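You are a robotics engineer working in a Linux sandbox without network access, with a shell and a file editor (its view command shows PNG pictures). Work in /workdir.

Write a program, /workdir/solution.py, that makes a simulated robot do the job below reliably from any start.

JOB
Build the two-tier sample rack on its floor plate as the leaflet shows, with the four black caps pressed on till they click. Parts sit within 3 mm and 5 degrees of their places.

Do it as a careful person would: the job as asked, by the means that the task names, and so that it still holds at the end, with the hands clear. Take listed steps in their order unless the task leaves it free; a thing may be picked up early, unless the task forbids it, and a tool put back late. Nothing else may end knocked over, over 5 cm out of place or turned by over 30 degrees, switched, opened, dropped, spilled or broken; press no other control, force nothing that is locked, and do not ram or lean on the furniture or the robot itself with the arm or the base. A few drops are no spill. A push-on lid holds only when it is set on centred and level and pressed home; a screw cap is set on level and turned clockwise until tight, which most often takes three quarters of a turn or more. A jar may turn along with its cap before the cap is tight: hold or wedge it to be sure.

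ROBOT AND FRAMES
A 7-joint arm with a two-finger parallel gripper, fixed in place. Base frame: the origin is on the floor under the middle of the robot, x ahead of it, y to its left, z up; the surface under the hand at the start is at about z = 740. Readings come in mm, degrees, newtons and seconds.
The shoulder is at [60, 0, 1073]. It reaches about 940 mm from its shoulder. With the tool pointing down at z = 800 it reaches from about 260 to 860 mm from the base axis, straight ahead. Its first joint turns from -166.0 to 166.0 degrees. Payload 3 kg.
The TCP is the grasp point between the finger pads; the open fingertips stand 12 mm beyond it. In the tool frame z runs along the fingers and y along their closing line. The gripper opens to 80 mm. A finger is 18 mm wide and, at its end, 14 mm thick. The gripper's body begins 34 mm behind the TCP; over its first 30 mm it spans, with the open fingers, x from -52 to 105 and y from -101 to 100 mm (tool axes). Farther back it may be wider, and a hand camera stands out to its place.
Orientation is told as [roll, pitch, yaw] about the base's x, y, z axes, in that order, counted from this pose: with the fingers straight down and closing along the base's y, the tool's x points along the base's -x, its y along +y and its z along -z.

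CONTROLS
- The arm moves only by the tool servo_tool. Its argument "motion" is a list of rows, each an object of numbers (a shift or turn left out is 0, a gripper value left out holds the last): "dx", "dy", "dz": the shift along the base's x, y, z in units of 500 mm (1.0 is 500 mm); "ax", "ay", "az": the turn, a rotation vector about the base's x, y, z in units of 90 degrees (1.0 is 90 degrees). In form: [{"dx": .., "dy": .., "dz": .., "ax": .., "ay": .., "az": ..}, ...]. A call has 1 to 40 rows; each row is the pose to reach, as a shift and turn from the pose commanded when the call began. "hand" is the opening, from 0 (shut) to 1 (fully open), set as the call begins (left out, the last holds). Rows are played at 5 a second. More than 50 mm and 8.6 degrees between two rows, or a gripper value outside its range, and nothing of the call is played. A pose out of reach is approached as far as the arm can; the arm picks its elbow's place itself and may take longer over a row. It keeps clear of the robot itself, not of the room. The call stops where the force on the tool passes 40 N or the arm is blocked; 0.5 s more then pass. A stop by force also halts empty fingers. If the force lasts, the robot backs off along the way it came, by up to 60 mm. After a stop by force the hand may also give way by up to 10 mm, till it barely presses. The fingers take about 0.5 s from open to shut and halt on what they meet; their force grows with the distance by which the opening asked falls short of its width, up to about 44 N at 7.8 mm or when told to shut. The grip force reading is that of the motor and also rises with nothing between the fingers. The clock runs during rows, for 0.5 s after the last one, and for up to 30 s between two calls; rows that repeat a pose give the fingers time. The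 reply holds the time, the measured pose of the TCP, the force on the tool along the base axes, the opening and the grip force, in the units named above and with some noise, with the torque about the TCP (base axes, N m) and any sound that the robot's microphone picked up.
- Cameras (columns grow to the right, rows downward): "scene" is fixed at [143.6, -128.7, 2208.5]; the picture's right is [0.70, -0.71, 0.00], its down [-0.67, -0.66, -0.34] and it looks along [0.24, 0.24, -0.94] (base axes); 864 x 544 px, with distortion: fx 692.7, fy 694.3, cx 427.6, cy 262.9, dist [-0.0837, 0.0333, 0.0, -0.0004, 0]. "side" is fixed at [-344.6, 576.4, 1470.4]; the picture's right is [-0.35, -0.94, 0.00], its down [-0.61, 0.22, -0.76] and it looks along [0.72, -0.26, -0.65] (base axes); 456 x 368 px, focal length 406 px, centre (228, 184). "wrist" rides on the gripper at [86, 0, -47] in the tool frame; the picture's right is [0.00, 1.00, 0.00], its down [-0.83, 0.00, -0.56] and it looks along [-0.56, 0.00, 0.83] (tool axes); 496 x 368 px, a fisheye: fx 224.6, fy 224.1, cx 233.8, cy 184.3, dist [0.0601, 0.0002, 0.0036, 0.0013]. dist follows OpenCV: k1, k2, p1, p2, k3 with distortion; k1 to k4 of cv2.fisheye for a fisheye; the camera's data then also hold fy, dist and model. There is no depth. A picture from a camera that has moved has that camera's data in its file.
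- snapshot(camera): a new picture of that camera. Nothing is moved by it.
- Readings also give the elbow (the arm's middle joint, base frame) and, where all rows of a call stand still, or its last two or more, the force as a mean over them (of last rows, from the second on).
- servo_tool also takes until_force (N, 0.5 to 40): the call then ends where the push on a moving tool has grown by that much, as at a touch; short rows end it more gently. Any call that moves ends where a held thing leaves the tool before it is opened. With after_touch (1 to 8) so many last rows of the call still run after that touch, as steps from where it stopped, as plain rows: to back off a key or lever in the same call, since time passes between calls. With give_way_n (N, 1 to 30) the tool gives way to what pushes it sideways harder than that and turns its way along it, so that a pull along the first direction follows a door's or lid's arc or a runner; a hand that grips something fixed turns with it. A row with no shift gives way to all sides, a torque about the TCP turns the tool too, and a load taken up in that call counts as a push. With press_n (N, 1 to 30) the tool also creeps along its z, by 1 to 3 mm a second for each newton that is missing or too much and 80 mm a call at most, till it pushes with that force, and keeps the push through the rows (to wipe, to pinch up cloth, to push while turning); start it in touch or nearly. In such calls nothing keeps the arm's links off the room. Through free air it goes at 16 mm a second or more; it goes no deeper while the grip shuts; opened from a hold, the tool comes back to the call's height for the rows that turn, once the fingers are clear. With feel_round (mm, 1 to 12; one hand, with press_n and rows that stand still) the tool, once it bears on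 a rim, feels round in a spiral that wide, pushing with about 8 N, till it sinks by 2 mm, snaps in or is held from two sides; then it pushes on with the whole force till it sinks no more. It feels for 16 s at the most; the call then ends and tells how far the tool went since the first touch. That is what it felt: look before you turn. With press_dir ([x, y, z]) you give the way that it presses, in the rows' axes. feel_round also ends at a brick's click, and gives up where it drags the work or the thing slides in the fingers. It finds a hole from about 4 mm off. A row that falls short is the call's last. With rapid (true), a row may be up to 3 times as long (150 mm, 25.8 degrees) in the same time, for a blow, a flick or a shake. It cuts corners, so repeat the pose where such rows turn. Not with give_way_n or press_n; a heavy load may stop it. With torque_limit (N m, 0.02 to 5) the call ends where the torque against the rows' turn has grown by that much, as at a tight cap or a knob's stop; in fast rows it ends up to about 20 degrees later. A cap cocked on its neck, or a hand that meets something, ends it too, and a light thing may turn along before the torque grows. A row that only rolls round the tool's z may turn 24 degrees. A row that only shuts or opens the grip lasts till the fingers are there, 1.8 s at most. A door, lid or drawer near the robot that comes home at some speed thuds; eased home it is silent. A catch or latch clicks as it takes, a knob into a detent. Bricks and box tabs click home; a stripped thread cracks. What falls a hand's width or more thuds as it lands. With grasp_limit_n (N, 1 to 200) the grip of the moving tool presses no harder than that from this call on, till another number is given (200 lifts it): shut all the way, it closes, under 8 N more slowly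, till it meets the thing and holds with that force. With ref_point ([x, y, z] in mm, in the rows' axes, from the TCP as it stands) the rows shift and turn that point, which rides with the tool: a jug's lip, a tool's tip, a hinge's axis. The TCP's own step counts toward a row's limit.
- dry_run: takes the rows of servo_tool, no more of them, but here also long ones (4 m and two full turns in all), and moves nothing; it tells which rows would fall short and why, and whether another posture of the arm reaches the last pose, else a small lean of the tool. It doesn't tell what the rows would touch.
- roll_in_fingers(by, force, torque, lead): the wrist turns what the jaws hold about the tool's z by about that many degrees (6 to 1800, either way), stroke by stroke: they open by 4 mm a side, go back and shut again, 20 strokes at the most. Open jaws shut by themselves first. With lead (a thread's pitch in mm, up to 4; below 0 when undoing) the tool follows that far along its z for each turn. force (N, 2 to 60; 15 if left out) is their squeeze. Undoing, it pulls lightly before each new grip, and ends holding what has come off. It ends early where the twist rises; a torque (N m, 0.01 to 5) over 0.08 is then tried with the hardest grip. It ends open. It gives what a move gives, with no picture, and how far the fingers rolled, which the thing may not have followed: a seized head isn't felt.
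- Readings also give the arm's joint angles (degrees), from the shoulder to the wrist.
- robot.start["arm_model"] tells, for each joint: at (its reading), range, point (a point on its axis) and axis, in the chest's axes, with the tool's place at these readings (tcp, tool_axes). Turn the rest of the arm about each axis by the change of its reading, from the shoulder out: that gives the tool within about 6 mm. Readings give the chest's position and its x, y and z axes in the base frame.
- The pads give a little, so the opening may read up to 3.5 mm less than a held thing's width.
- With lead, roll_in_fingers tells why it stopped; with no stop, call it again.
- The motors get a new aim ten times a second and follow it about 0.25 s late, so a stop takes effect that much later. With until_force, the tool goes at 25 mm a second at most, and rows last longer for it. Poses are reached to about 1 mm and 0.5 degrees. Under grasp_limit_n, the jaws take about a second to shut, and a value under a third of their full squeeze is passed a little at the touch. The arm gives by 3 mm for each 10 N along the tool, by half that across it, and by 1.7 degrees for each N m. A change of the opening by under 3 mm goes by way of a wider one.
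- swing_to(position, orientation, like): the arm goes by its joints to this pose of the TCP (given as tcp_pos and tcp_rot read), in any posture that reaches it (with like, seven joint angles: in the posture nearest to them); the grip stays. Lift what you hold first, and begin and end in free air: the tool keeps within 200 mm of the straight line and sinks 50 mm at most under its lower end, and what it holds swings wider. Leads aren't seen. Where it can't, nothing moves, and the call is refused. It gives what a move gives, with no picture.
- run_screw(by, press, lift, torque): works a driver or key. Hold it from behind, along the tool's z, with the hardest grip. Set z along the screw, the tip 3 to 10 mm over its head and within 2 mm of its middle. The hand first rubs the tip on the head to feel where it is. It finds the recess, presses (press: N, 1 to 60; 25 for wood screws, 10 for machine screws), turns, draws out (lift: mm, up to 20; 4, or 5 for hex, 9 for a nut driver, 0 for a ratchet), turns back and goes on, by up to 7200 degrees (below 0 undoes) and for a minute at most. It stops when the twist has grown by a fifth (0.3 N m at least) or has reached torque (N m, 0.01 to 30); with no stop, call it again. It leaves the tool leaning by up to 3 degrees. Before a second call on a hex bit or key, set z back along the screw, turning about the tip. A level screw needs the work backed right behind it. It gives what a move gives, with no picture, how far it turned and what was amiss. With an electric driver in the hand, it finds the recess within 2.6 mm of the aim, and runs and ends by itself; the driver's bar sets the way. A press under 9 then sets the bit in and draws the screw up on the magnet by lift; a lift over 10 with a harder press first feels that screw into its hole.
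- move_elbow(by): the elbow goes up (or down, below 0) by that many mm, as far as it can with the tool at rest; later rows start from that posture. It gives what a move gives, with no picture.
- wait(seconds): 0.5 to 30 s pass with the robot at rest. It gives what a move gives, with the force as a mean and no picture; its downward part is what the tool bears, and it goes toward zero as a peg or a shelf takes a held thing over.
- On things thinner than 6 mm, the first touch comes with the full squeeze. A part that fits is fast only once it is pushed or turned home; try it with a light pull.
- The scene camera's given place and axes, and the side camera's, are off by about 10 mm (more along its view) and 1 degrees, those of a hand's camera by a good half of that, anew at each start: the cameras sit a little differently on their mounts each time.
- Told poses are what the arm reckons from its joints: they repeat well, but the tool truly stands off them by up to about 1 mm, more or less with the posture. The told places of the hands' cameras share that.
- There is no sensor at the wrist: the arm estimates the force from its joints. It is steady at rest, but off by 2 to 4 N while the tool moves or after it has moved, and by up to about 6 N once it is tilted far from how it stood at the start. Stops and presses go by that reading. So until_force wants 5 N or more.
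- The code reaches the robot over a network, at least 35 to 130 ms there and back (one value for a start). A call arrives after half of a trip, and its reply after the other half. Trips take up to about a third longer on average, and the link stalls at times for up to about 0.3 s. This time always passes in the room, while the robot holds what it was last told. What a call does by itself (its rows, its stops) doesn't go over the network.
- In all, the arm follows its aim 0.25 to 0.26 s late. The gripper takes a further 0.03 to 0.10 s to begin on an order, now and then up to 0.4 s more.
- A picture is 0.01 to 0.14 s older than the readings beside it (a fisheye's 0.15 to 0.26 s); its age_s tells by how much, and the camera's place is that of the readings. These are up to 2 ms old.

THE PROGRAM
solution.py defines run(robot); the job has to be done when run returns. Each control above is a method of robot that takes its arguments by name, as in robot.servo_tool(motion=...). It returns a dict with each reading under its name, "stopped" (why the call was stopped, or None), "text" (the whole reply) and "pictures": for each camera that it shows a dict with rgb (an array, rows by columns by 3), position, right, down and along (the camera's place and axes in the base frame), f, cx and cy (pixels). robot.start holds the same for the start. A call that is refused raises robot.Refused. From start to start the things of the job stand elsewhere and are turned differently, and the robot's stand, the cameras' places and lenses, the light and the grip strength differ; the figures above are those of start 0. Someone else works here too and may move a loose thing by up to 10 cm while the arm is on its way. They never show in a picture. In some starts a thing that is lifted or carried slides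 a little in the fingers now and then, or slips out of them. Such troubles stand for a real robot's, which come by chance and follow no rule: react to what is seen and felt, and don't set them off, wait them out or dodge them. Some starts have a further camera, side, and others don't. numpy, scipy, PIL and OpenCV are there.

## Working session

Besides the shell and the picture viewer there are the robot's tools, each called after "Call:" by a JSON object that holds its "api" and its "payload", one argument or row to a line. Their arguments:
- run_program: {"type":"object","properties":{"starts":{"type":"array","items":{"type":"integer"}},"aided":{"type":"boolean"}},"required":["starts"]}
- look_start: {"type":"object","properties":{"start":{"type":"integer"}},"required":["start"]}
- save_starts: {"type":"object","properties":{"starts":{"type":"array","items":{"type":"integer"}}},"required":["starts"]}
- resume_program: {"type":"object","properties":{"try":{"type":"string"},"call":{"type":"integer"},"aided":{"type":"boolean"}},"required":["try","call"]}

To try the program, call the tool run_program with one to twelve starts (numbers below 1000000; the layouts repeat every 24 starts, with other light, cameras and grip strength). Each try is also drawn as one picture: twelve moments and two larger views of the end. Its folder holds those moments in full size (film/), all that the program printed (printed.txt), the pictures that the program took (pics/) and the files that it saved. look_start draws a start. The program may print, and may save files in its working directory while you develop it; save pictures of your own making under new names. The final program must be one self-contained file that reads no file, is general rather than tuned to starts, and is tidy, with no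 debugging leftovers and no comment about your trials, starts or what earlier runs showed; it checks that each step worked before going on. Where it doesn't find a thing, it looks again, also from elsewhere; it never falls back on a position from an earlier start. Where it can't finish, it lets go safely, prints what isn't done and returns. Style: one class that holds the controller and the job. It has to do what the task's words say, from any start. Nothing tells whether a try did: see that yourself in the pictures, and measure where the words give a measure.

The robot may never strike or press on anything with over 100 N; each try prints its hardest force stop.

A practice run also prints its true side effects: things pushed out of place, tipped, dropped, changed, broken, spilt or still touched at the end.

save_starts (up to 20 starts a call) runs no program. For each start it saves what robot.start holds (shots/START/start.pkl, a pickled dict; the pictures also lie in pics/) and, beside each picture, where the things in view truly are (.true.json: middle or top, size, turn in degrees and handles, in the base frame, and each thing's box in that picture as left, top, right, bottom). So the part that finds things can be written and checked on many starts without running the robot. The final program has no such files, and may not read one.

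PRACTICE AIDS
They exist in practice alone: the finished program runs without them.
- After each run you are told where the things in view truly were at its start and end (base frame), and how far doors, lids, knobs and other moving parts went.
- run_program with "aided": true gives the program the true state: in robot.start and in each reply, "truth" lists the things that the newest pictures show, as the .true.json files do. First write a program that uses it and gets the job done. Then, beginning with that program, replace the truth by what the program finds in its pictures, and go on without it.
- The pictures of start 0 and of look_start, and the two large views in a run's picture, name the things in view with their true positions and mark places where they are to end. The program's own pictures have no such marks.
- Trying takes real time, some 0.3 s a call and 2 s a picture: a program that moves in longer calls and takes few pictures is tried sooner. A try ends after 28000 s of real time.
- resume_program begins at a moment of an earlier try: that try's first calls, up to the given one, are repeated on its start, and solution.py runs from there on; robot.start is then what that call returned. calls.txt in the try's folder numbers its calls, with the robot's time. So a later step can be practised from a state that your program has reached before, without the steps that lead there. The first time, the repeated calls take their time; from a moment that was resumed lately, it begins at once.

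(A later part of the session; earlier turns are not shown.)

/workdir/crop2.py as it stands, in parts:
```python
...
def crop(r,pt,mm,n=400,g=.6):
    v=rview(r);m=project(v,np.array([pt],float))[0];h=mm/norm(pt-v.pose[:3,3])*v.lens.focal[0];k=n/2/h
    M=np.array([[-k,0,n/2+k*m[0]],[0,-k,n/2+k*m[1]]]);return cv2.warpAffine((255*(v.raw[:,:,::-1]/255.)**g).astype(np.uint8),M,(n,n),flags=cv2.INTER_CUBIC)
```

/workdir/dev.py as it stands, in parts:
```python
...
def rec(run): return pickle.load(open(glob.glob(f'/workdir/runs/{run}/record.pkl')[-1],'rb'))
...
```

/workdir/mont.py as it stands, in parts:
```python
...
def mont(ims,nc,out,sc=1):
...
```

```bash
cd /workdir && cat src/a_geom.py src/b_parts.py src/c_view.py src/d_colour.py
```

```text
"""Builds the two-tier sample rack on its floor plate.

Parts are found by fitting their shapes to pictures of the wrist camera. Lengths are in mm,
angles in degrees, and poses are 4 x 4 matrices in the base frame unless told otherwise.
"""
from collections import Counter
from contextlib import suppress
from functools import lru_cache
from itertools import product, takewhile
from types import SimpleNamespace

import cv2
import numpy as np
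from scipy import ndimage
from scipy.spatial import ConvexHull, cKDTree
from scipy.spatial.transform import Rotation


# ---------------------------------------------------------------- poses

def shift(x=0.0, y=0.0, z=0.0):
    pose = np.eye(4)
    pose[:3, 3] = x, y, z
    return pose


def turn(x=0.0, y=0.0, z=0.0):
    """The pose that turns by this rotation vector."""
    pose = np.eye(4)
    pose[:3, :3] = cv2.Rodrigues(np.radians([x, y, z]).astype(float))[0]
    return pose


def inverse(pose):
    out = np.eye(4)
    out[:3, :3] = pose[:3, :3].T
    out[:3, 3] = -pose[:3, 3] @ pose[:3, :3]
    return out


def apply(pose, points):
    return np.asarray(points) @ pose[:3, :3].T + pose[:3, 3]


def nudge(pose, step, pivot):
    """The pose shifted by step[:3] and turned by step[3:] about the pivot."""
    return shift(*(pivot + step[:3])) @ turn(*step[3:]) @ shift(*-pivot) @ pose


def turn_between(start, end):
    """The rotation vector that takes one pose's axes to the other's."""
    return Rotation.from_matrix(end[:3, :3] @ start[:3, :3].T).as_rotvec(degrees=True)


def is_near(one, other, length, angle):
    return norm(one[:3, 3] - other[:3, 3]) < length and norm(turn_between(one, other)) < angle


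def heading(vector):
    return np.degrees(np.arctan2(vector[1], vector[0]))


def tilt(pose):
    return np.degrees(np.arccos(np.clip(pose[..., 2, 2], -1, 1)))


def wrap(angle, middle=0.0):
    return (angle - middle + 180) % 360 - 180 + middle


def norm(vectors):
    return np.linalg.norm(vectors, axis=-1)


def unit(vectors):
    return vectors / (norm(vectors)[..., None] + 1e-12)


def dot(one, other):
    return np.einsum('...i,...i', one, other)


def across(vectors, axis):
    """The directions of the vectors' parts at right angles to the axis."""
    return unit(vectors - dot(vectors, axis)[..., None] * axis)


# ---------------------------------------------------------------- shapes

def block(x, y, *sections):
    """Corners of a stack of rectangles (z, half x, half y) centred on x, y."""
    return np.array([(x + i * half_x, y + j * half_y, z) for z, half_x, half_y in sections
                     for i in (-1, 1) for j in (-1, 1)], float)


def box(x, y, z):
    return np.array(list(product(x, y, z)), float)


def rod(x, y, *sections, sides=20):
    """Corners of a stack of circles (z, radius) centred on x, y."""
    angles = np.arange(sides) * 2 * np.pi / sides
    return np.array([(x + r * np.cos(a), y + r * np.sin(a), z) for z, r in sections for a in angles])


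def make_shape(pieces, spacing=2.5):
    """A union of convex pieces (colour, corners): their planes, and points along their edges."""
    planes, samples = [], []
    for number, (_, corners) in enumerate(pieces):
        hull = ConvexHull(corners)
        planes.append(np.unique(hull.equations.round(4), axis=0))
        normals = hull.equations[:, :3]
        for i, k in product(range(len(normals)), range(3)):
            j = hull.neighbors[i, k]
            if j > i and normals[i] @ normals[j] < 0.9999:
                a, b = corners[np.delete(hull.simplices[i], k)]
                count = max(1, round(norm(b - a) / spacing))
                samples += [np.r_[a + (b - a) * (n + 0.5) / count, unit(b - a), normals[i], normals[j], number]
                            for n in range(count)]
    samples = np.array(samples)
    corners = np.vstack([piece[1] for piece in pieces])
    middle = (corners.min(0) + corners.max(0)) / 2
    return SimpleNamespace(
        planes=np.vstack(planes), firsts=np.cumsum([0] + [len(p) for p in planes[:-1]]),
        colours=np.array([piece[0] for piece in pieces]), corners=corners, middle=middle,
        radius=norm(corners - middle).max(), points=samples[:, :3], along=samples[:, 3:6],
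        faces=(samples[:, 6:9], samples[:, 9:12]), piece=samples[:, 12].astype(int))


def distance(shape, points):
    """About how far points, given in the shape's frame, lie outside it."""
    heights = shape.planes[:, :3] @ points.T + shape.planes[:, 3:]
    return np.maximum.reduceat(heights, shape.firsts).min(0)


def cast(shape, pose, eye, rays):
    """How far unit rays from the eye go till they meet the shape, and the colour they meet."""
    back = inverse(pose)
    eye, rays = apply(back, eye), rays @ pose[:3, :3]
    depth, colour = np.full(len(rays), np.inf), np.full(len(rays), -1)
    to_middle = shape.middle - eye
    near = to_middle @ to_middle - np.maximum(rays @ to_middle, 0) ** 2 < shape.radius ** 2
    if near.any():
        slope = shape.planes[:, :3] @ rays[near].T
        reach = -(shape.planes[:, :3] @ eye + shape.planes[:, 3])[:, None] / (slope + 1e-12)
        enter = np.maximum.reduceat(np.where(slope < 0, reach, 0), shape.firsts)
        leave = np.minimum.reduceat(np.where(slope < 0, np.inf, reach), shape.firsts)
        enter[(enter >= leave) | (enter <= 0)] = np.inf
        depth[near] = enter.min(0)
        colour[near] = np.where(np.isfinite(depth[near]), shape.colours[enter.argmin(0)], -1)
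    return depth, colour


def cast_all(bodies, eye, rays):
    """Like cast, for the nearest of several bodies (shape, pose)."""
    depth, colour = np.full(len(rays), np.inf), np.full(len(rays), -1)
    for shape, pose in bodies:
        own_depth, own_colour = cast(shape, pose, eye, rays)
        colour = np.where(own_depth < depth, own_colour, colour)
        depth = np.minimum(depth, own_depth)
    return depth, colour


# ---------------------------------------------------------------- the kit and the hand

BENCH, BLUE, ORANGE, YELLOW, BLACK, GREY, SLATE, WHITE, WOOD, STEEL = range(10)
BENCH_Z = 740.0
PLATE_TOP, HOLDER_TOP = 11.0, 15.0
POST_X, POST_Y, RACK_Y, PIN_Y = 110.0, 50.0, 10.0, -70.0
TIER, RAIL_TOP, POCKET_FLOOR, SLOT_PITCH = 100.0, 96.0, 68.0, 58.0
PIN_TOP, SPIGOT_HEIGHT, CAP_HEIGHT = 33.0, 20.0, 24.0


def spigot(x, y, z):
    return STEEL, block(x, y, (z, 6, 6), (z + 14, 6, 6), (z + SPIGOT_HEIGHT, 3.5, 3.5))


def plate_pieces():
    pieces = [(SLATE, box((-140, 140), (-85, 85), (3, PLATE_TOP))),
              (WHITE, box((-56, 56), (-80, -62), (PLATE_TOP, PLATE_TOP + 0.3)))]
    for x in (-POST_X, POST_X):
        pieces += [spigot(x, RACK_Y + y, PLATE_TOP) for y in (-POST_Y, POST_Y)]
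        pieces.append((STEEL, rod(x, PIN_Y, (PLATE_TOP, 5), (PIN_TOP, 5), sides=8)))
    return pieces


def frame_pieces():
    """An end frame stands on z = 0 with its posts along y and its pockets toward +x."""
    brace = apply(shift(0, 0, 56) @ turn(-60.7), rod(0, 0, (-47, 2.5), (47, 2.5), sides=6))
    pieces = [(BLUE, brace)] + [(BLUE, box((-6, 6), (-42, 42), z)) for z in ((16.5, 30.5), (82, RAIL_TOP))]
    for y in (-POST_Y, POST_Y):
        pieces += [(BLUE, block(0, y, (0, 8.8, 8.8), (TIER, 8.8, 8.8))), spigot(0, y, TIER),
                   (BLUE, box((8.5, 22), (y - 9.5, y + 9.5), (65, POCKET_FLOOR)))]
        pieces += [(BLUE, box((8.5, 22), (y + 7 * side, y + 9.5 * side), (67, 79))) for side in (-1, 1)]
    return pieces


def beam_pieces():
    ribs = [slot * SLOT_PITCH + side for slot in (-1, 0, 1) for side in (-17, 17)]
    return [(ORANGE, block(0, 0, (0, 97, 5), (3, 99.7, 6), (18, 99.7, 6)))] + [
        (ORANGE, block(x, 0, (17.5, 3.2, 5.9), (23, 0.7, 3.5))) for x in ribs]


def bar_pieces():
    return [(GREY, box((-13, 13), (-56, 56), (15.8, 16))), (STEEL, box((-12.9, 12.9), (-55.9, 55.9), (13.5, 15.8))),
            (STEEL, box((-12, 12), (-42, 42), (0, 13.5)))]


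def bollard_pieces():
    bands = [(YELLOW, 0, 12), (BLACK, 12, 18), (YELLOW, 18, 30), (BLACK, 30, 36)]
    return [(colour, rod(0, 0, (low, 10), (high, 10))) for colour, low, high in bands] + [
        (YELLOW, rod(0, 0, (36, 10), (42.5, 10), (46, 6)))]


def holder_pieces():
    return [(WOOD, box((-120, 120), (-70, 70), (0, HOLDER_TOP)))]


def leaflet_pieces():
    """The leaflet leans back, toward +y, on a prop."""
    return [(WHITE, apply(turn(-30), box((-210, 210), (0, 2), (2, 305)))),
            (STEEL, np.vstack([box((-205, 205), (8, 240), [0]), box((-205, 205), [155], [255])]))]


SHAPES = {
    'plate': make_shape(plate_pieces(), 4), 'frame': make_shape(frame_pieces(), 3),
    'beam': make_shape(beam_pieces(), 2), 'bar': make_shape(bar_pieces(), 2),
    'bollard': make_shape(bollard_pieces(), 2),
    'cap': make_shape([(BLACK, block(0, 0, (0, 9.3, 9.3), (CAP_HEIGHT, 9.3, 9.3)))], 1.5),
    'holder': make_shape(holder_pieces(), 4), 'leaflet': make_shape(leaflet_pieces(), 6),
}
KIT = {'frame': 4, 'beam': 4, 'bar': 6, 'bollard': 2, 'cap': 4}
# The turns in which a thing can come to rest; in the first it is upright.
RESTS = {
    'frame': [turn(), turn(0, -90), turn(0, 79), turn(0, 90), turn(0, 101), turn(0, -79), turn(0, -101),
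              turn(9), turn(-9), turn(0, 25), turn(0, -25), turn(90), turn(-90)],
    'beam': [turn(), turn(90)], 'bar': [turn(), turn(0, 90), turn(0, 180)],
    'bollard': [turn(), turn(0, 90), turn(0, 180)], 'cap': [turn(), turn(0, 90)],
}


def make_thing(kind, pose):
    """A thing on the bench. place is its number among the rack's places; latches and caps are for frames."""
    return SimpleNamespace(kind=kind, pose=pose, place=None, seen_closely=False, latches=None, caps=[])


def members(thing):
    """The kind and pose of a thing and of each cap that has clicked onto it."""
    return [(thing.kind, thing.pose)] + [('cap', thing.pose @ cap) for cap in thing.caps]


def all_but(things, without):
    return [thing for thing in things if all(thing is not other for other in without)]


def middle_of(thing):
    return apply(thing.pose, SHAPES[thing.kind].middle)


def gap_between(thing, other):
    return distance(SHAPES[thing.kind], apply(inverse(thing.pose) @ other.pose, SHAPES[other.kind].points)).min()


@lru_cache(maxsize=None)
def hand_shape(opening):
    """The gripper and its camera in the tool frame."""
    pieces = [block(0, 0, (-34, 18, 101), (-70, 28, 104), (-100, 32, 104)), box((-52, -20), (-14, 14), (-100, -38)),
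              box((72, 106), (-14, 14), (-75, -42)), box((0, 100), (-8, 8), (-125, -62)),
              box((-25, 25), (-90, 90), (-160, -100)), rod(0, 0, (-100, 50), (-290, 60), sides=8)]
    for side in (-1, 1):
        inner = side * opening / 2
        pieces += [box((-9, 9), (inner, inner + side * 14.5), (-7, 12)),
                   np.vstack([box((-9, 9), (inner + side * 9, inner + side * 15), [-7]),
                              box((-11, 11), (inner + side * 9, inner + side * 26.5), (-34, -26))])]
    return make_shape([(STEEL, piece) for piece in pieces], 6)


# ---------------------------------------------------------------- pictures

def camera_pose(picture):
    left, _, right = np.linalg.svd(np.array([picture['right'], picture['down'], picture['along']], float).T)
    pose = shift(*picture['position'])
    pose[:3, :3] = left @ right
    return pose


def make_lens(picture):
    """The camera's lens, as a table of the radius in the picture against the angle off its axis."""
    k = np.r_[picture.get('dist', []), np.zeros(5)]
    if picture.get('model') == 'fisheye':
        angles = np.linspace(0, 1.4, 700)
        radii = angles * np.polyval([k[3], k[2], k[1], k[0], 1], angles ** 2)
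    else:
        angles = np.linspace(0, 1.0, 700)
        radii = np.tan(angles) * np.polyval([k[4], k[1], k[0], 1], np.tan(angles) ** 2)
    lens = SimpleNamespace(angles=angles, radii=radii, centre=np.array([picture['cx'], picture['cy']]),
                           focal=np.array([picture['f'], picture.get('fy', picture['f'])]))
    flat = (np.dstack(np.indices(picture['rgb'].shape[:2])[::-1]) - lens.centre) / lens.focal
    off_axis = np.interp(norm(flat), radii, angles)
    lens.rays = np.dstack([unit(flat) * np.sin(off_axis)[..., None], np.cos(off_axis)])
    lens.field, lens.bench = off_axis < 1.03, bench_tone([picture['rgb']])
    return lens


def project(view, points):
    local = (points - view.pose[:3, 3]) @ view.pose[:3, :3]
    across = np.hypot(local[:, 0], local[:, 1]) + 1e-9
    radius = np.interp(np.arctan2(across, local[:, 2]), view.lens.angles, view.lens.radii)
    return local[:, :2] * (radius / across)[:, None] * view.lens.focal + view.lens.centre


def sample(image, pixels):
    """The image's values at these pixels; 0 outside it."""
    count = pixels[..., 0].size
    grid = np.zeros(((count // 256 + 1) * 256, 2), np.float32)
    grid[:count] = pixels.reshape(-1, 2)
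    values = cv2.remap(image, grid.reshape(-1, 256, 2), None, cv2.INTER_LINEAR)
    return values.reshape(len(grid), -1)[:count].reshape(pixels.shape[:-1] + image.shape[2:])


def ramp(values, zero, one):
    return np.clip((values - zero) / (one - zero), 0, 1)


def clear_of_hand(lens, camera_in_tool, opening, margin):
    """The pixels that neither the fingers nor the gripper's body cover."""
    rays = lens.rays[::2, ::2]
    depth, _ = cast(hand_shape(round(opening)), inverse(camera_in_tool), np.zeros(3), rays.reshape(-1, 3))
    covered = (np.isfinite(depth) & (depth > 30)).reshape(rays.shape[:2]).astype(np.uint8)
    covered = cv2.resize(covered, lens.field.shape[::-1], interpolation=cv2.INTER_NEAREST)
    return cv2.dilate(covered, np.ones((2 * margin + 1,) * 2, np.uint8)) == 0


def make_view(picture, lens, pose, clear):
    valid = cv2.erode((lens.field & clear).astype(np.uint8), np.ones((5, 5), np.uint8), borderValue=0)
    rgb = cv2.GaussianBlur(np.asarray(picture['rgb'], np.float32), (0, 0), 0.6)
    return SimpleNamespace(lens=lens, pose=pose, rgb=rgb, valid=valid.astype(np.float32), colours=classify(rgb, lens.bench))


def tones(rgb):
    """Red against green, blue against green, and green, as logarithms."""
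    red, green, blue = np.moveaxis(np.log(np.asarray(rgb, np.float32) + 8), -1, 0)
    return np.array([red - green, blue - green, green])


def bench_tone(images):
    """The tones of the bench top, the commonest bright tan in these images: it tells the colour cast."""
    rgb = np.vstack([cv2.blur(np.asarray(image, np.float32), (3, 3))[::3, ::3].reshape(-1, 3) for image in images])
    found = tones(rgb[(rgb[:, 1] > 0.6 * np.percentile(rgb[:, 1], 85)) & (rgb[:, 0] < 250)])
    found = found[:, (found[0] > 0) & (found[0] < 0.4) & (found[1] > -0.7) & (found[1] < -0.24)]
    return np.median(found, axis=1) if found.shape[1] > 200 else np.array([0.17, -0.4, 5.1])


def classify(rgb, bench):
    """For each colour of the kit, how well each pixel matches it, from 0 to 1."""
    warm, cool, light = tones(rgb) - (bench - (0.17, -0.4, 0)).astype(np.float32)[:, None, None]
    redder, bluer = warm - 0.17 + 0.055 * light, cool + 0.4 - 0.17 * light
    neutral = ramp(cool - warm, -0.42, -0.25) * ramp(cool - warm, 0.15, 0.03)
    match = np.zeros((STEEL,) + light.shape, np.float32)
    match[BLUE] = ramp(cool + 0.3 * warm, 0.1, 0.25)
    match[ORANGE] = ramp(warm + 0.22 * cool, 0.2, 0.32) * ramp(light + warm, -1.9, -1.5)
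    match[YELLOW] = ramp(cool + 2 * warm, 0.2, -0.15) * ramp(cool, -0.7, -0.95) * ramp(warm + 0.1 * light, 0.12, 0.22)
    match[BENCH] = ramp(abs(redder), 0.075, 0.04) * ramp(abs(bluer), 0.17, 0.1) * ramp(light, -1.2, -0.7)
    match[WOOD] = ramp(redder, 0.04, 0.08) * ramp(light, -1.5, -1.1) * (1 - match[ORANGE]) * (1 - match[YELLOW])
    match[BLACK] = np.maximum(ramp(light, -0.7, -1.7), neutral * ramp(light, -0.15, -0.4))
    match[BLACK] *= 1 - match[[BLUE, ORANGE, YELLOW]].max(0)
    match[GREY] = ramp(bluer, 0.12, 0.2) * ramp(cool - warm, 0.12, 0.02) * ramp(light, -1.3, -0.6) * ramp(warm, 0.2, 0.1)
    match[WHITE] = ramp(bluer, 0.08, 0.16) * ramp(cool - warm, 0, -0.1) * ramp(light, -1.2, -0.5) * ramp(warm, 0.2, 0.1)
    match[SLATE] = np.maximum(ramp(cool - warm, -0.1, 0.05) * ramp(light, 0, -0.2), 0.5 * ramp(light, -1.1, -1.6))
    match[SLATE] *= 1 - match[BLUE]
    return match
```

```bash
cd /workdir && grep -v '  aim' runs/016_start2/log.txt | cut -c1-210 | sed -n 1,90p
```

```text
   6 swung 44.44 to 8.72 [98.8, -19.7, 4.4, 142.5, 1.3, 67.1, -1.0] in 1.4
#0 #1   12 swung 46.14 to 1.88 [46.3, -19.5, 1.0, 142.2, 0.2, 67.5, -0.2] in 1.4
#2 #3   18 swung 49.57 to -0.97 [-8.1, -19.4, -0.6, 142.3, -0.1, 67.2, 0.0] in 1.5
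#4 #5 #6 #7   31 swung 40.69 to -2.94 [63.9, 15.2, 2.4, 101.3, -11.4, 67.3, -62.3] in 1.7
#8 #9 #10 #11 #12 #13 #14 #15   55 mount [1.7, 1.0, 0.5] [0.6, 0.0, -0.3] plate [416.8, 384.9, 740.0] -49.79 q 0.83
  55 missing {'bollard': 1}
#16 #17 #18 #19  101 swung 66.37 to -1.37 [72.2, 23.9, 0.9, 111.1, 2.9, 30.8, -189.4] in 1.7
#20  101 rack by [1.3, -2.1, -0.0] -0.08 q 0.69
 101 found bollard [246.5, 767.3, 740.0] 0.0 rack 299.95
 101 missing {}
 101 aside cap None [690.1, -33.1, 740.0] 0.0
 101 PICK cap tilt 0.0 [525.2, 71.7, 755.0, -0.0, -0.0, -16.7] grasp [0.0, 0.0, 15.0] open 37 cost 0.07
 137 swung 38.91 to -1.91 [70.1, 11.1, 1.6, 132.2, -1.0, 36.9, 17.2] in 1.8
#21  141 refit cap None [224.6, 499.9, 740.0] by 1.35 q 0.85
 147 width 18.4 off [-0.3, 0.2, -0.7] [-0.8, -0.2, 0.9]
 155 swung 55.12 to -0.01 [-3.1, 35.2, 0.1, 108.5, -0.3, 35.9, -2.7] in 1.3
#22  155 in hand by [0.0, 0.1, -0.1] [-0.0, -0.0, 0.0] q 0.75
 160 set down at 0.05 [-1.9, -1.4, -0.1] tilt 0.0 [631.4, -3.0, 755.6, -0.1, 0.2, 2.9]
 164 PICK bollard tilt 0.0 [542.3, 88.5, 774.0, 0.0, 0.0, -30.9] grasp [0.0, 0.0, 34.0] open 38 cost 0.17
 180 swung 44.91 to -2.81 [86.4, 13.4, 2.1, 128.7, -0.7, 38.0, 31.2] in 1.7
#23  183 refit bollard None [74.1, 541.9, 740.0] by 0.18 q 0.57
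 193 width 23.9 off [0.5, -0.9, -0.7] [-1.0, 0.4, 0.7]
 195 TROUBLE the fingers missed a bollard
#24 #25 #26 #27 #28  213 rack by [3.1, -2.8, 0.0] 0.09 q 0.79
 213 found bollard [73.4, 543.6, 740.0] 0.0 rack 267.83
 213 missing {}
 213 PICK bollard tilt 0.0 [543.8, 88.6, 774.0, -0.0, -0.0, 124.2] grasp [0.0, 0.0, 34.0] open 38 cost 0.18
#29  230 refit bollard None [73.6, 543.2, 740.0] by 0.5 q 0.54
 236 width 19.7 off [0.1, 0.4, -0.0] [-0.1, -0.9, 2.1]
 240   >> heard: thud [297.7, 418.1, 825.0] 0.0
 240   >> stopped in row 13: the held thing left the tool; the commanded pose is now the measured one [297.7, 418.1, 825.0] 0.0
 240 TROUBLE a bollard slipped out of the fingers
#30 #31 #32 #33 #34  262 rack by [-4.2, 4.7, -0.0] -0.06 q 0.82
 262 found bollard [238.9, 477.8, 750.0] 90.0 rack 101.62
 262 missing {}
 262 aside bollard None [669.1, 213.2, 750.0] 90.0
 262 PICK bollard tilt 90.0 [519.4, 70.3, 756.0, 0.0, 0.0, 39.7] grasp [-6.0, 0.0, 12.0] open 30 cost 6.73
#35  283 refit bollard None [238.7, 477.9, 750.0] by 0.22 q 0.68
 289 width 19.3 off [0.4, 0.5, -0.5] [-0.7, -1.1, -0.4]
 296 swung 73.42 to -1.42 [19.1, 38.5, 0.5, 102.2, -1.1, 39.0, -9.9] in 1.5
#36  296 in hand by [-0.0, 0.2, -0.6] [-0.0, 0.0, -0.0] q 0.56
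 302 set down at 0.48 [-2.0, 0.1, 0.5] tilt 90.0 [656.9, 19.5, 756.4, 0.3, -0.0, 10.3]
#37 #38 #39 #40  322 swung 67.32 to -5.73 [17.1, 26.8, 2.7, 106.2, 0.8, 33.0, -188.0] in 1.6
#41  322 rack by [-0.9, 0.5, -0.0] 0.14 q 0.81
 322 missing {}
 322 aside bollard None [688.1, 225.2, 740.0] 0.0
 322 PICK bollard tilt 90.0 [677.9, 20.0, 760.4, -5.0, 29.6, 189.6] grasp [-10.4, 0.0, 34.0] open 38 cost 5.36
#42  335 refit bollard None [667.2, 214.8, 750.0] by 0.65 q 0.37
 337   >> out of reach, approached as far as the arm can: row 6 (row 6: the arm is stretched; short by 6.0 mm and 0.0 degrees) [708.6, 242.0, 809.5] 37.6
 337 TROUBLE a pose was out of reach
 352 swung 116.44 to 0.86 [23.2, 29.7, -0.5, 96.9, 8.0, 51.0, 105.2] in 3.0
#43 #44 #45  362 swung 37.31 to -1.55 [16.2, 26.1, 0.9, 101.6, -7.2, 55.2, -61.7] in 1.3
#46 #47  366 rack by [-1.1, 1.5, -0.0] -0.04 q 0.73
 366 missing {}
 366 aside bollard None [719.0, -109.3, 740.0] 0.0
 366 PICK bollard tilt 90.0 [678.1, 20.0, 760.4, -5.3, 29.5, 190.2] grasp [10.4, 0.0, 34.0] open 38 cost 6.08
#48  381 refit bollard None [667.3, 214.7, 750.0] by 1.17 q 0.43
 383   >> out of reach, approached as far as the arm can: row 6 (row 6: the arm is stretched; short by 5.0 mm and 0.0 degrees) [709.1, 241.2, 808.9] 38.4
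 383 TROUBLE a pose was out of reach
#49 #50 #51 #52  408 swung 47.84 to -3.06 [18.7, 26.8, 1.2, 106.1, -7.0, 33.4, -159.9] in 1.3
#53  408 rack by [0.5, -0.6, -0.0] -0.04 q 0.64
 408 missing {}
 408 aside bollard None [687.4, 226.2, 740.0] 0.0
 408 PICK bollard tilt 90.0 [677.7, 20.0, 760.4, -5.1, 29.6, 189.7] grasp [-10.4, 0.0, 34.0] open 38 cost 6.76
#54  422 refit bollard None [667.3, 214.7, 750.0] by 0.7 q 0.43
 424   >> out of reach, approached as far as the arm can: row 6 (row 6: the arm is stretched; short by 5.0 mm and 0.0 degrees) [709.9, 241.2, 809.2] 38.0
 424 TROUBLE a pose was out of reach
 436 swung 63.77 to -0.06 [22.7, 26.1, 0.0, 101.7, 6.8, 55.1, 61.5] in 1.8
#55 #56 #57  447 swung 42.25 to -0.39 [17.1, 30.2, -0.2, 96.0, -7.0, 52.0, -106.1] in 1.4
#58  452 swung 40.79 to -5.93 [17.0, 26.7, 3.1, 106.7, 0.6, 32.2, -187.6] in 1.2
#59  452 rack by [0.6, -0.8, -0.0] 0.07 q 0.8
 452 missing {}
 452 aside bollard None [688.1, 225.4, 740.0] 0.0
 452 PICK bollard tilt 90.0 [677.9, 20.0, 760.4, -5.1, 29.6, 189.8] grasp [-10.4, 0.0, 34.0] open 38 cost 7.47
#60  466 refit bollard None [666.9, 214.6, 750.0] by 0.76 q 0.42
 468   >> out of reach, approached as far as the arm can: row 6 (row 6: the arm is stretched; short by 5.0 mm and 0.0 degrees) [709.1, 241.1, 808.8] 38.2
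 468 TROUBLE a pose was out of reach
 482 swung 101.26 to 1.09 [23.2, 30.2, -0.5, 96.1, 7.9, 51.8, 105.2] in 2.8
#61 #62 #63  492 swung 38.29 to -1.6 [16.3, 26.1, 0.8, 101.6, -7.0, 55.1, -62.1] in 1.4
#64 #65  496 rack by [-1.1, 1.4, -0.0] -0.03 q 0.71
 496 missing {}
 496 aside bollard None [719.0, -109.2, 740.0] 0.0
 496 PICK bollard tilt 90.0 [678.0, 20.0, 760.4, -5.2, 29.5, 190.0] grasp [10.4, 0.0, 34.0] open 38 cost 8.17
#66  510 refit bollard None [667.1, 214.8, 750.0] by 0.84 q 0.43
 513   >> out of reach, approached as far as the arm can: row 6 (row 6: the arm is stretched; short by 6.0 mm and 0.0 degrees) [708.4, 242.1, 809.0] 38.4
 513 TROUBLE a pose was out of reach
 525 swung 33.38 to 0.91 [23.4, 28.0, -0.4, 99.1, 7.4, 53.3, 83.5] in 1.3
#67 #68 #69  535 swung 39.72 to -3.09 [15.4, 28.1, 1.4, 98.9, -8.2, 53.2, -83.4] in 1.3
#70  540 swung 34.75 to -3.95 [18.4, 26.7, 1.6, 106.4, -8.3, 33.3, -158.7] in 1.2
#71  540 rack by [-1.3, 1.2, -0.0] 0.02 q 0.65
```

```bash
cd /workdir && cat lg.sh pv.py crop.py crop2.py ev.py ed.py dev.py t5.sh; cat t5.py
```

```text
#!/bin/bash
# lg.sh RUNPREFIX : the notable lines of each try
for d in runs/$1*; do echo "== $d t=$(sed 's/#[0-9]* //g' $d/log.txt | awk 'NF{t=$1}END{print t}') snaps=$(grep -c 'heard: snap' $d/log.txt) latch=$(grep LATCH $d/log.txt | sed 's/.*LATCH //' | awk '{printf "%s%s ",$1,($2=="True"?"!":"")}') $(tail -1 $d/printed.txt | cut -c1-150)"; grep -E "TROUBLE|>>|felt|aside|DRAG|found|INJECT|missing \{'" $d/log.txt | grep -v "heard: snap\|stops so far\|the tool went since\|it sank and\|left the tool\|heard: thud"| sed "s,; the commanded pose is now the measured one,," | sed -E 's/(#[0-9]+ )+(#[0-9]+ )/\2/; s/([0-9]{2})\.[0-9]+/\1/g' | cut -c1-${W:-150} | head -${N:-14}; done
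# pv.py RUN idx... : draws recorded pictures with the believed things (negative flag r = raw)
from dev import *
R=rec(sys.argv[1]);raw='r' in sys.argv;I=[int(a) for a in sys.argv[2:] if a!='r'];ims=[]
for i in I:
    v=rview(R[i]);ims.append(draw(v,[] if raw else v.B))
mont(ims,min(len(I),2 if len(I)<5 else 3),'v/a.png',.75 if len(I)<3 else .6 if len(I)<5 else .5)
# crop.py RUN kind idx... : zoomed crops round the believed thing of that kind nearest the tool
from dev import *
R=rec(sys.argv[1]);kind=sys.argv[2];ims=[]
for i in map(int,sys.argv[3:]):
    r=R[i];v=rview(r);c=[(norm(p[:3,3]-r['tool'][:3,3]),p) for k,p,_ in r['things'] if k==kind];p=min(c,key=lambda a:a[0])[1]
    px=project(v,apply(p,SHAPES[kind].corners));m=px.mean(0);h=max(24,np.ptp(px,axis=0).max()*.7);k=160/h
    M=np.array([[k,0,160-k*m[0]],[0,k,160-k*m[1]]]);im=cv2.warpAffine((255*(v.raw[:,:,::-1]/255.)**.6).astype(np.uint8),M,(320,320),flags=cv2.INTER_CUBIC)
    l=match_edges(v,SHAPES[kind],p,[b for b in v.B if b[1] is not p],2)
    for q,t,o in zip(l.pixels,l.trust,l.offset): cv2.circle(im,tuple(np.round((M@np.r_[q,1])*8).astype(int)),8,(0,255,0) if t>.5 and abs(o)<1.2 else (255,0,255),-1,cv2.LINE_AA,3)
    cv2.putText(im,str(i),(4,14),0,.5,(255,255,255),1);ims.append(im)
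mont(ims,4,'v/a.png',1)
# crop2.py: zoomed raw crops round a given point
from dev import *
def crop(r,pt,mm,n=400,g=.6):
    v=rview(r);m=project(v,np.array([pt],float))[0];h=mm/norm(pt-v.pose[:3,3])*v.lens.focal[0];k=n/2/h
    M=np.array([[-k,0,n/2+k*m[0]],[0,-k,n/2+k*m[1]]]);return cv2.warpAffine((255*(v.raw[:,:,::-1]/255.)**g).astype(np.uint8),M,(n,n),flags=cv2.INTER_CUBIC)
# ev.py RUN... : placement errors (plate frame) from the truth in the last pictures of aided runs
from dev import *
for run in sys.argv[1:]:
    R=rec(run.split('/')[-1]);P=[p for k,p,_ in R[-1]['things'] if k=='plate'][0]
    T=[t for r in R[-5:] for t in (r['truth'] or []) if t['name'] in KIND]
    if not T: continue
    pl=[t for t in T if KIND[t['name']]=='plate']
    if pl: P=shift(*np.array(pl[-1]['centre'][:2])-P[:2,3])@P
    out={}
    for k,pls in [(k,[p]) for k,p in PLACES]:
        for p in pls:
            m=apply(p,SHAPES[k].middle);c=[apply(inverse(P),t['centre'])-m for t in T if KIND[t['name']]==k];c=[e for e in c if norm(e)<15]
            if k!='cap': out.setdefault(k,[]).append('%.1f,%.1f'%tuple(c[-1][:2]) if c else '-')
    print(run,*[k+' '+' '.join(v)+' |' for k,v in out.items()])
def sub(f,a,b):
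    s=open(f).read();assert s.count(a)==1,(f,a,s.count(a));open(f,'w').write(s.replace(a,b))
import glob,pickle,time,sys
for f in sorted(glob.glob('/workdir/src/*.py')): exec(compile(open(f).read(),f,'exec'))
from mont import mont
np.set_printoptions(suppress=True,precision=2,linewidth=170)
def toolpose(r):
    T=shift(*r['tcp_pos']);T[:3,:3]=Rotation.from_euler('xyz',r['tcp_rot'],degrees=True).as_matrix()@np.diag([-1.,1,-1]);return T
KIND={'rack floor plate':'plate','end frame':'frame','rack beam':'beam','deck bar':'bar','guard bollard':'bollard'}
def tpose(t):
    k=KIND[t['name']];return k,shift(*t['centre'][:2],t['foot_top_z'][0])@turn(0,0,t['yaw'])@shift(*-SHAPES[k].middle[:2])
def load(s):
    S=pickle.load(open(f'/workdir/runs/005_start{s}/shots.pkl','rb'))
    lens=make_lens(S[1][1]['pictures']['wrist']);V=[];lens.bench=bench_tone([a[1]['pictures']['wrist']['rgb'] for a in S[1:17]])
    for tag,r,l in S[1:]:
        p=r['pictures']['wrist'];C=camera_pose(p)
        v=make_view(p,lens,C,clear_of_hand(lens,inverse(toolpose(l))@C,80,14));v.tag=tag;v.raw=p['rgb'];v.f=getattr(classify,'f',None);v.tool=toolpose(l);v.told=C;V.append(v)
    return S,V
def draw(v,bodies,k=2,match=True):
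    im=cv2.resize(np.clip(v.rgb[:,:,::-1]*(0.6+0.4*v.valid[...,None]),0,255).astype(np.uint8),None,fx=k,fy=k,interpolation=cv2.INTER_CUBIC)
    for i,(s,p) in enumerate(bodies):
        l=match_edges(v,s,p,bodies[:i]+bodies[i+1:],2)
        for q,t,o in zip(l.pixels,l.trust,l.offset):
            cv2.circle(im,tuple(np.round(((q+.5)*k-.5)*8).astype(int)),6,(0,255,0) if t>.5 and abs(o)<1.2 else (255,0,255),-1,cv2.LINE_AA,3)
    return im
STARTS=[28,29,30,31,32,33,35,36,39,40,43,46]
def loadc(s):
    S,V=load(s);c,P=pickle.load(open('/workdir/cal.pkl','rb'))[s]
    for v in V: v.pose=v.told@c
    return S,V,P
def grid_on(im,ur,vr,k,st):
    o=im.copy()
    us=range(int(np.ceil(ur[0]/st))*st,int(ur[1]),st);vs=range(int(np.ceil(vr[0]/st))*st,int(vr[1]),st)
    for a in us: x=int(round((a-ur[0])*k));cv2.line(o,(x,0),(x,im.shape[0]),(0,255,0),1)
    for a in vs: y=int(round((vr[1]-a)*k));cv2.line(o,(0,y),(im.shape[1],y),(0,255,0),1)
    im=cv2.addWeighted(im,.75,o,.25,0)
    for a in us: cv2.putText(im,str(a),(int((a-ur[0])*k)-8,12),0,.35,(255,255,255),1)
    for a in vs: cv2.putText(im,str(a),(0,int((vr[1]-a)*k)+3),0,.35,(255,255,255),1)
    return im
def ortho(VT,fn,ur,vr,k,st,g=1):
    U,W=np.meshgrid(np.arange(ur[0],ur[1],1/k),np.arange(vr[1],vr[0],-1/k))
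    P=np.stack([np.broadcast_to(a,U.shape) for a in fn(U,W)],-1).reshape(-1,3);acc=0;n=1e-6
    for v,T in VT:
        px=project(v,apply(T,P));w=sample(v.valid,px)[:,None];acc=acc+sample(getattr(v,"raw",v.rgb).astype(np.float32),px)*w;n=n+w
    return grid_on((255*(acc/n/255)**g).reshape(*U.shape,3)[:,:,::-1].astype(np.uint8).copy(),ur,vr,k,st)
def pad(ims,ax):
    m=max(i.shape[1-ax] for i in ims)
    return np.concatenate([np.pad(i,((0,m-i.shape[0]) if ax else (0,4),(0,4) if ax else (0,m-i.shape[1]),(0,0))) for i in ims],ax)

PAL=np.array([(60,130,60),(255,0,0),(0,80,255),(0,230,230),(90,0,90),(255,150,255),(200,160,0),(255,255,255),(20,70,130)],float)
def seg(v): return (np.clip(np.tensordot(v.colours,PAL,(0,0))/np.maximum(1,v.colours.sum(0))[...,None],0,255)*(0.4+0.6*v.valid[...,None])).astype(np.uint8)

def rec(run): return pickle.load(open(glob.glob(f'/workdir/runs/{run}/record.pkl')[-1],'rb'))
def rview(r,margin=3):
    p={**r['picture'],'rgb':cv2.imdecode(r['picture']['rgb'],1)};lens=make_lens(p);lens.bench=r['tone'];C=camera_pose(p)@r['mount']
    v=make_view(p,lens,C,clear_of_hand(lens,inverse(r['tool'])@C,r['width'],margin));v.raw=p['rgb'];v.tool=r['tool'];v.B=[(SHAPES[k],p) for k,p,_ in r['things']];return v
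export OMP_NUM_THREADS=1 OPENBLAS_NUM_THREADS=1; (python3 t5.py 28 29 30 31 32 33 > v/1.txt 2>&1 &  python3 t5.py 35 36 39 40 43 46 > v/2.txt 2>&1; wait); cat v/1.txt v/2.txt | sed 's/first.*\] \([0-9]* t\)/\1/'
from dev import *
for s in map(int,sys.argv[1:]):
    S,V=load(s);T=S[-1][1]['truth'];V=V[:16];t0=time.time();find.log.clear()
    st=S[0][1];V0=[]
    for n,p in st['pictures'].items():
        l=make_lens(p);V0.append(make_view(p,l,camera_pose(p),l.field))
    P0=find_board(V0,'plate',(400,0),700)
    P=label_forward(V,find_board(V,'plate',P0[:2,3],300))
    c,(P,)=fit_mount(V,[(SHAPES['plate'],P)],(14,10,6,4,3,2,2,2))
    W=[('plate',P)];B=lambda:[(SHAPES[k],p) for k,p in W]
    H,q=fit(V,SHAPES['holder'],find_board(V,'holder',P[:2,3],600),LEVEL,B());W.append(('holder',H))
    Lf,ql=fit(V,SHAPES['leaflet'],find_board(V,'leaflet',P[:2,3],600),LEVEL,B(),(10,6,4,3,2));W.append(('leaflet',Lf))
    bench=find_bench(V,P[:2,3]);t1=time.time()
    sp=carve(V,P[:2,3],720,148,bench);t2=time.time()
    for k,p in W: clear_space(sp,k,p)
    for k,n in KIT.items():
        W+=[(k,p) for p in find(V,sp,k,n,B())]
    err={}
    for t in T:
        k=KIND[t['name']];c=[(norm(apply(p,SHAPES[k].middle)-t['centre']),p) for kk,p in W if kk==k]
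        if not c: continue
        d,p=min(c,key=lambda a:a[0]);dy=wrap(heading(p[:3,0])-t['yaw'])
        if k in('beam','bar'): dy=wrap(2*dy)/2
        if k=='bollard' or t['tilt']>45: dy=0
        err[k]=np.maximum(err.get(k,0),[d,abs(dy),abs(tilt(p)-t['tilt'])]).round(1)
    print(s,'first %.0f'%norm(P0[:2,3]-P[:2,3]),'holder %.2f leaf %.2f'%(q,ql),(Lf[:2,3]-bench.mean(0))@Lf[:2,:2],norm(bench[[1,3]]-bench[0]).round(),len(W),'t %.1f %.1f %.1f'%(t1-t0,t2-t1,time.time()-t2),' '.join(f'{k}{v}' for k,v in err.items()))
    print('   ',' '.join(f'{k[:2]}{q[0]}'+(f'/{[a for a in q if a<q[0]-.015][:1]}' if k in() else '') for k,q,_ in find.log))
    pickle.dump((W,bench),open(f'v/w{s}.pkl','wb'))
    if len(sys.argv)==2: mont([draw(V[i],B()) for i in (1,8)],2,'v/a.png',.85)
    if len(sys.argv)==2:
        print([(k,p[:3,3].round(),round(tilt(p))) for k,p in W if k in('cap','bollard')])
```

```bash
cd /workdir && cat > t17.py <<'E'
from crop2 import *
R=rec('016_start2');ims=[]
for i in (21,22,23,24):
    r=R[i];im=crop(r,r['tool'][:3,3],45,420);cv2.putText(im,'%d w%.1f'%(i,r['width']),(4,14),0,.5,(255,255,255),1);ims.append(im)
mont(ims,4,'v/a.png',.8)
E
python3 t17.py; sed -n 28,52p runs/016_start2/calls.txt | cut -c1-200
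```

```text
28 41.8 s snapshot
29 45.2 s servo_tool
30 45.3 s snapshot
31 48.6 s servo_tool
32 48.7 s snapshot
33 50.9 s servo_tool
34 51.1 s snapshot
35 54.7 s servo_tool
36 54.9 s snapshot
37 87.3 s servo_tool
38 87.4 s snapshot
39 90.8 s servo_tool
40 90.9 s snapshot
41 92.8 s servo_tool
42 92.9 s snapshot
43 96.3 s servo_tool
44 96.4 s snapshot
45 99.7 s servo_tool
46 101.4 s swing_to
47 101.5 s snapshot
48 132.8 s servo_tool
49 135.4 s servo_tool
50 137.2 s swing_to
51 141.0 s servo_tool
52 141.1 s snapshot
```

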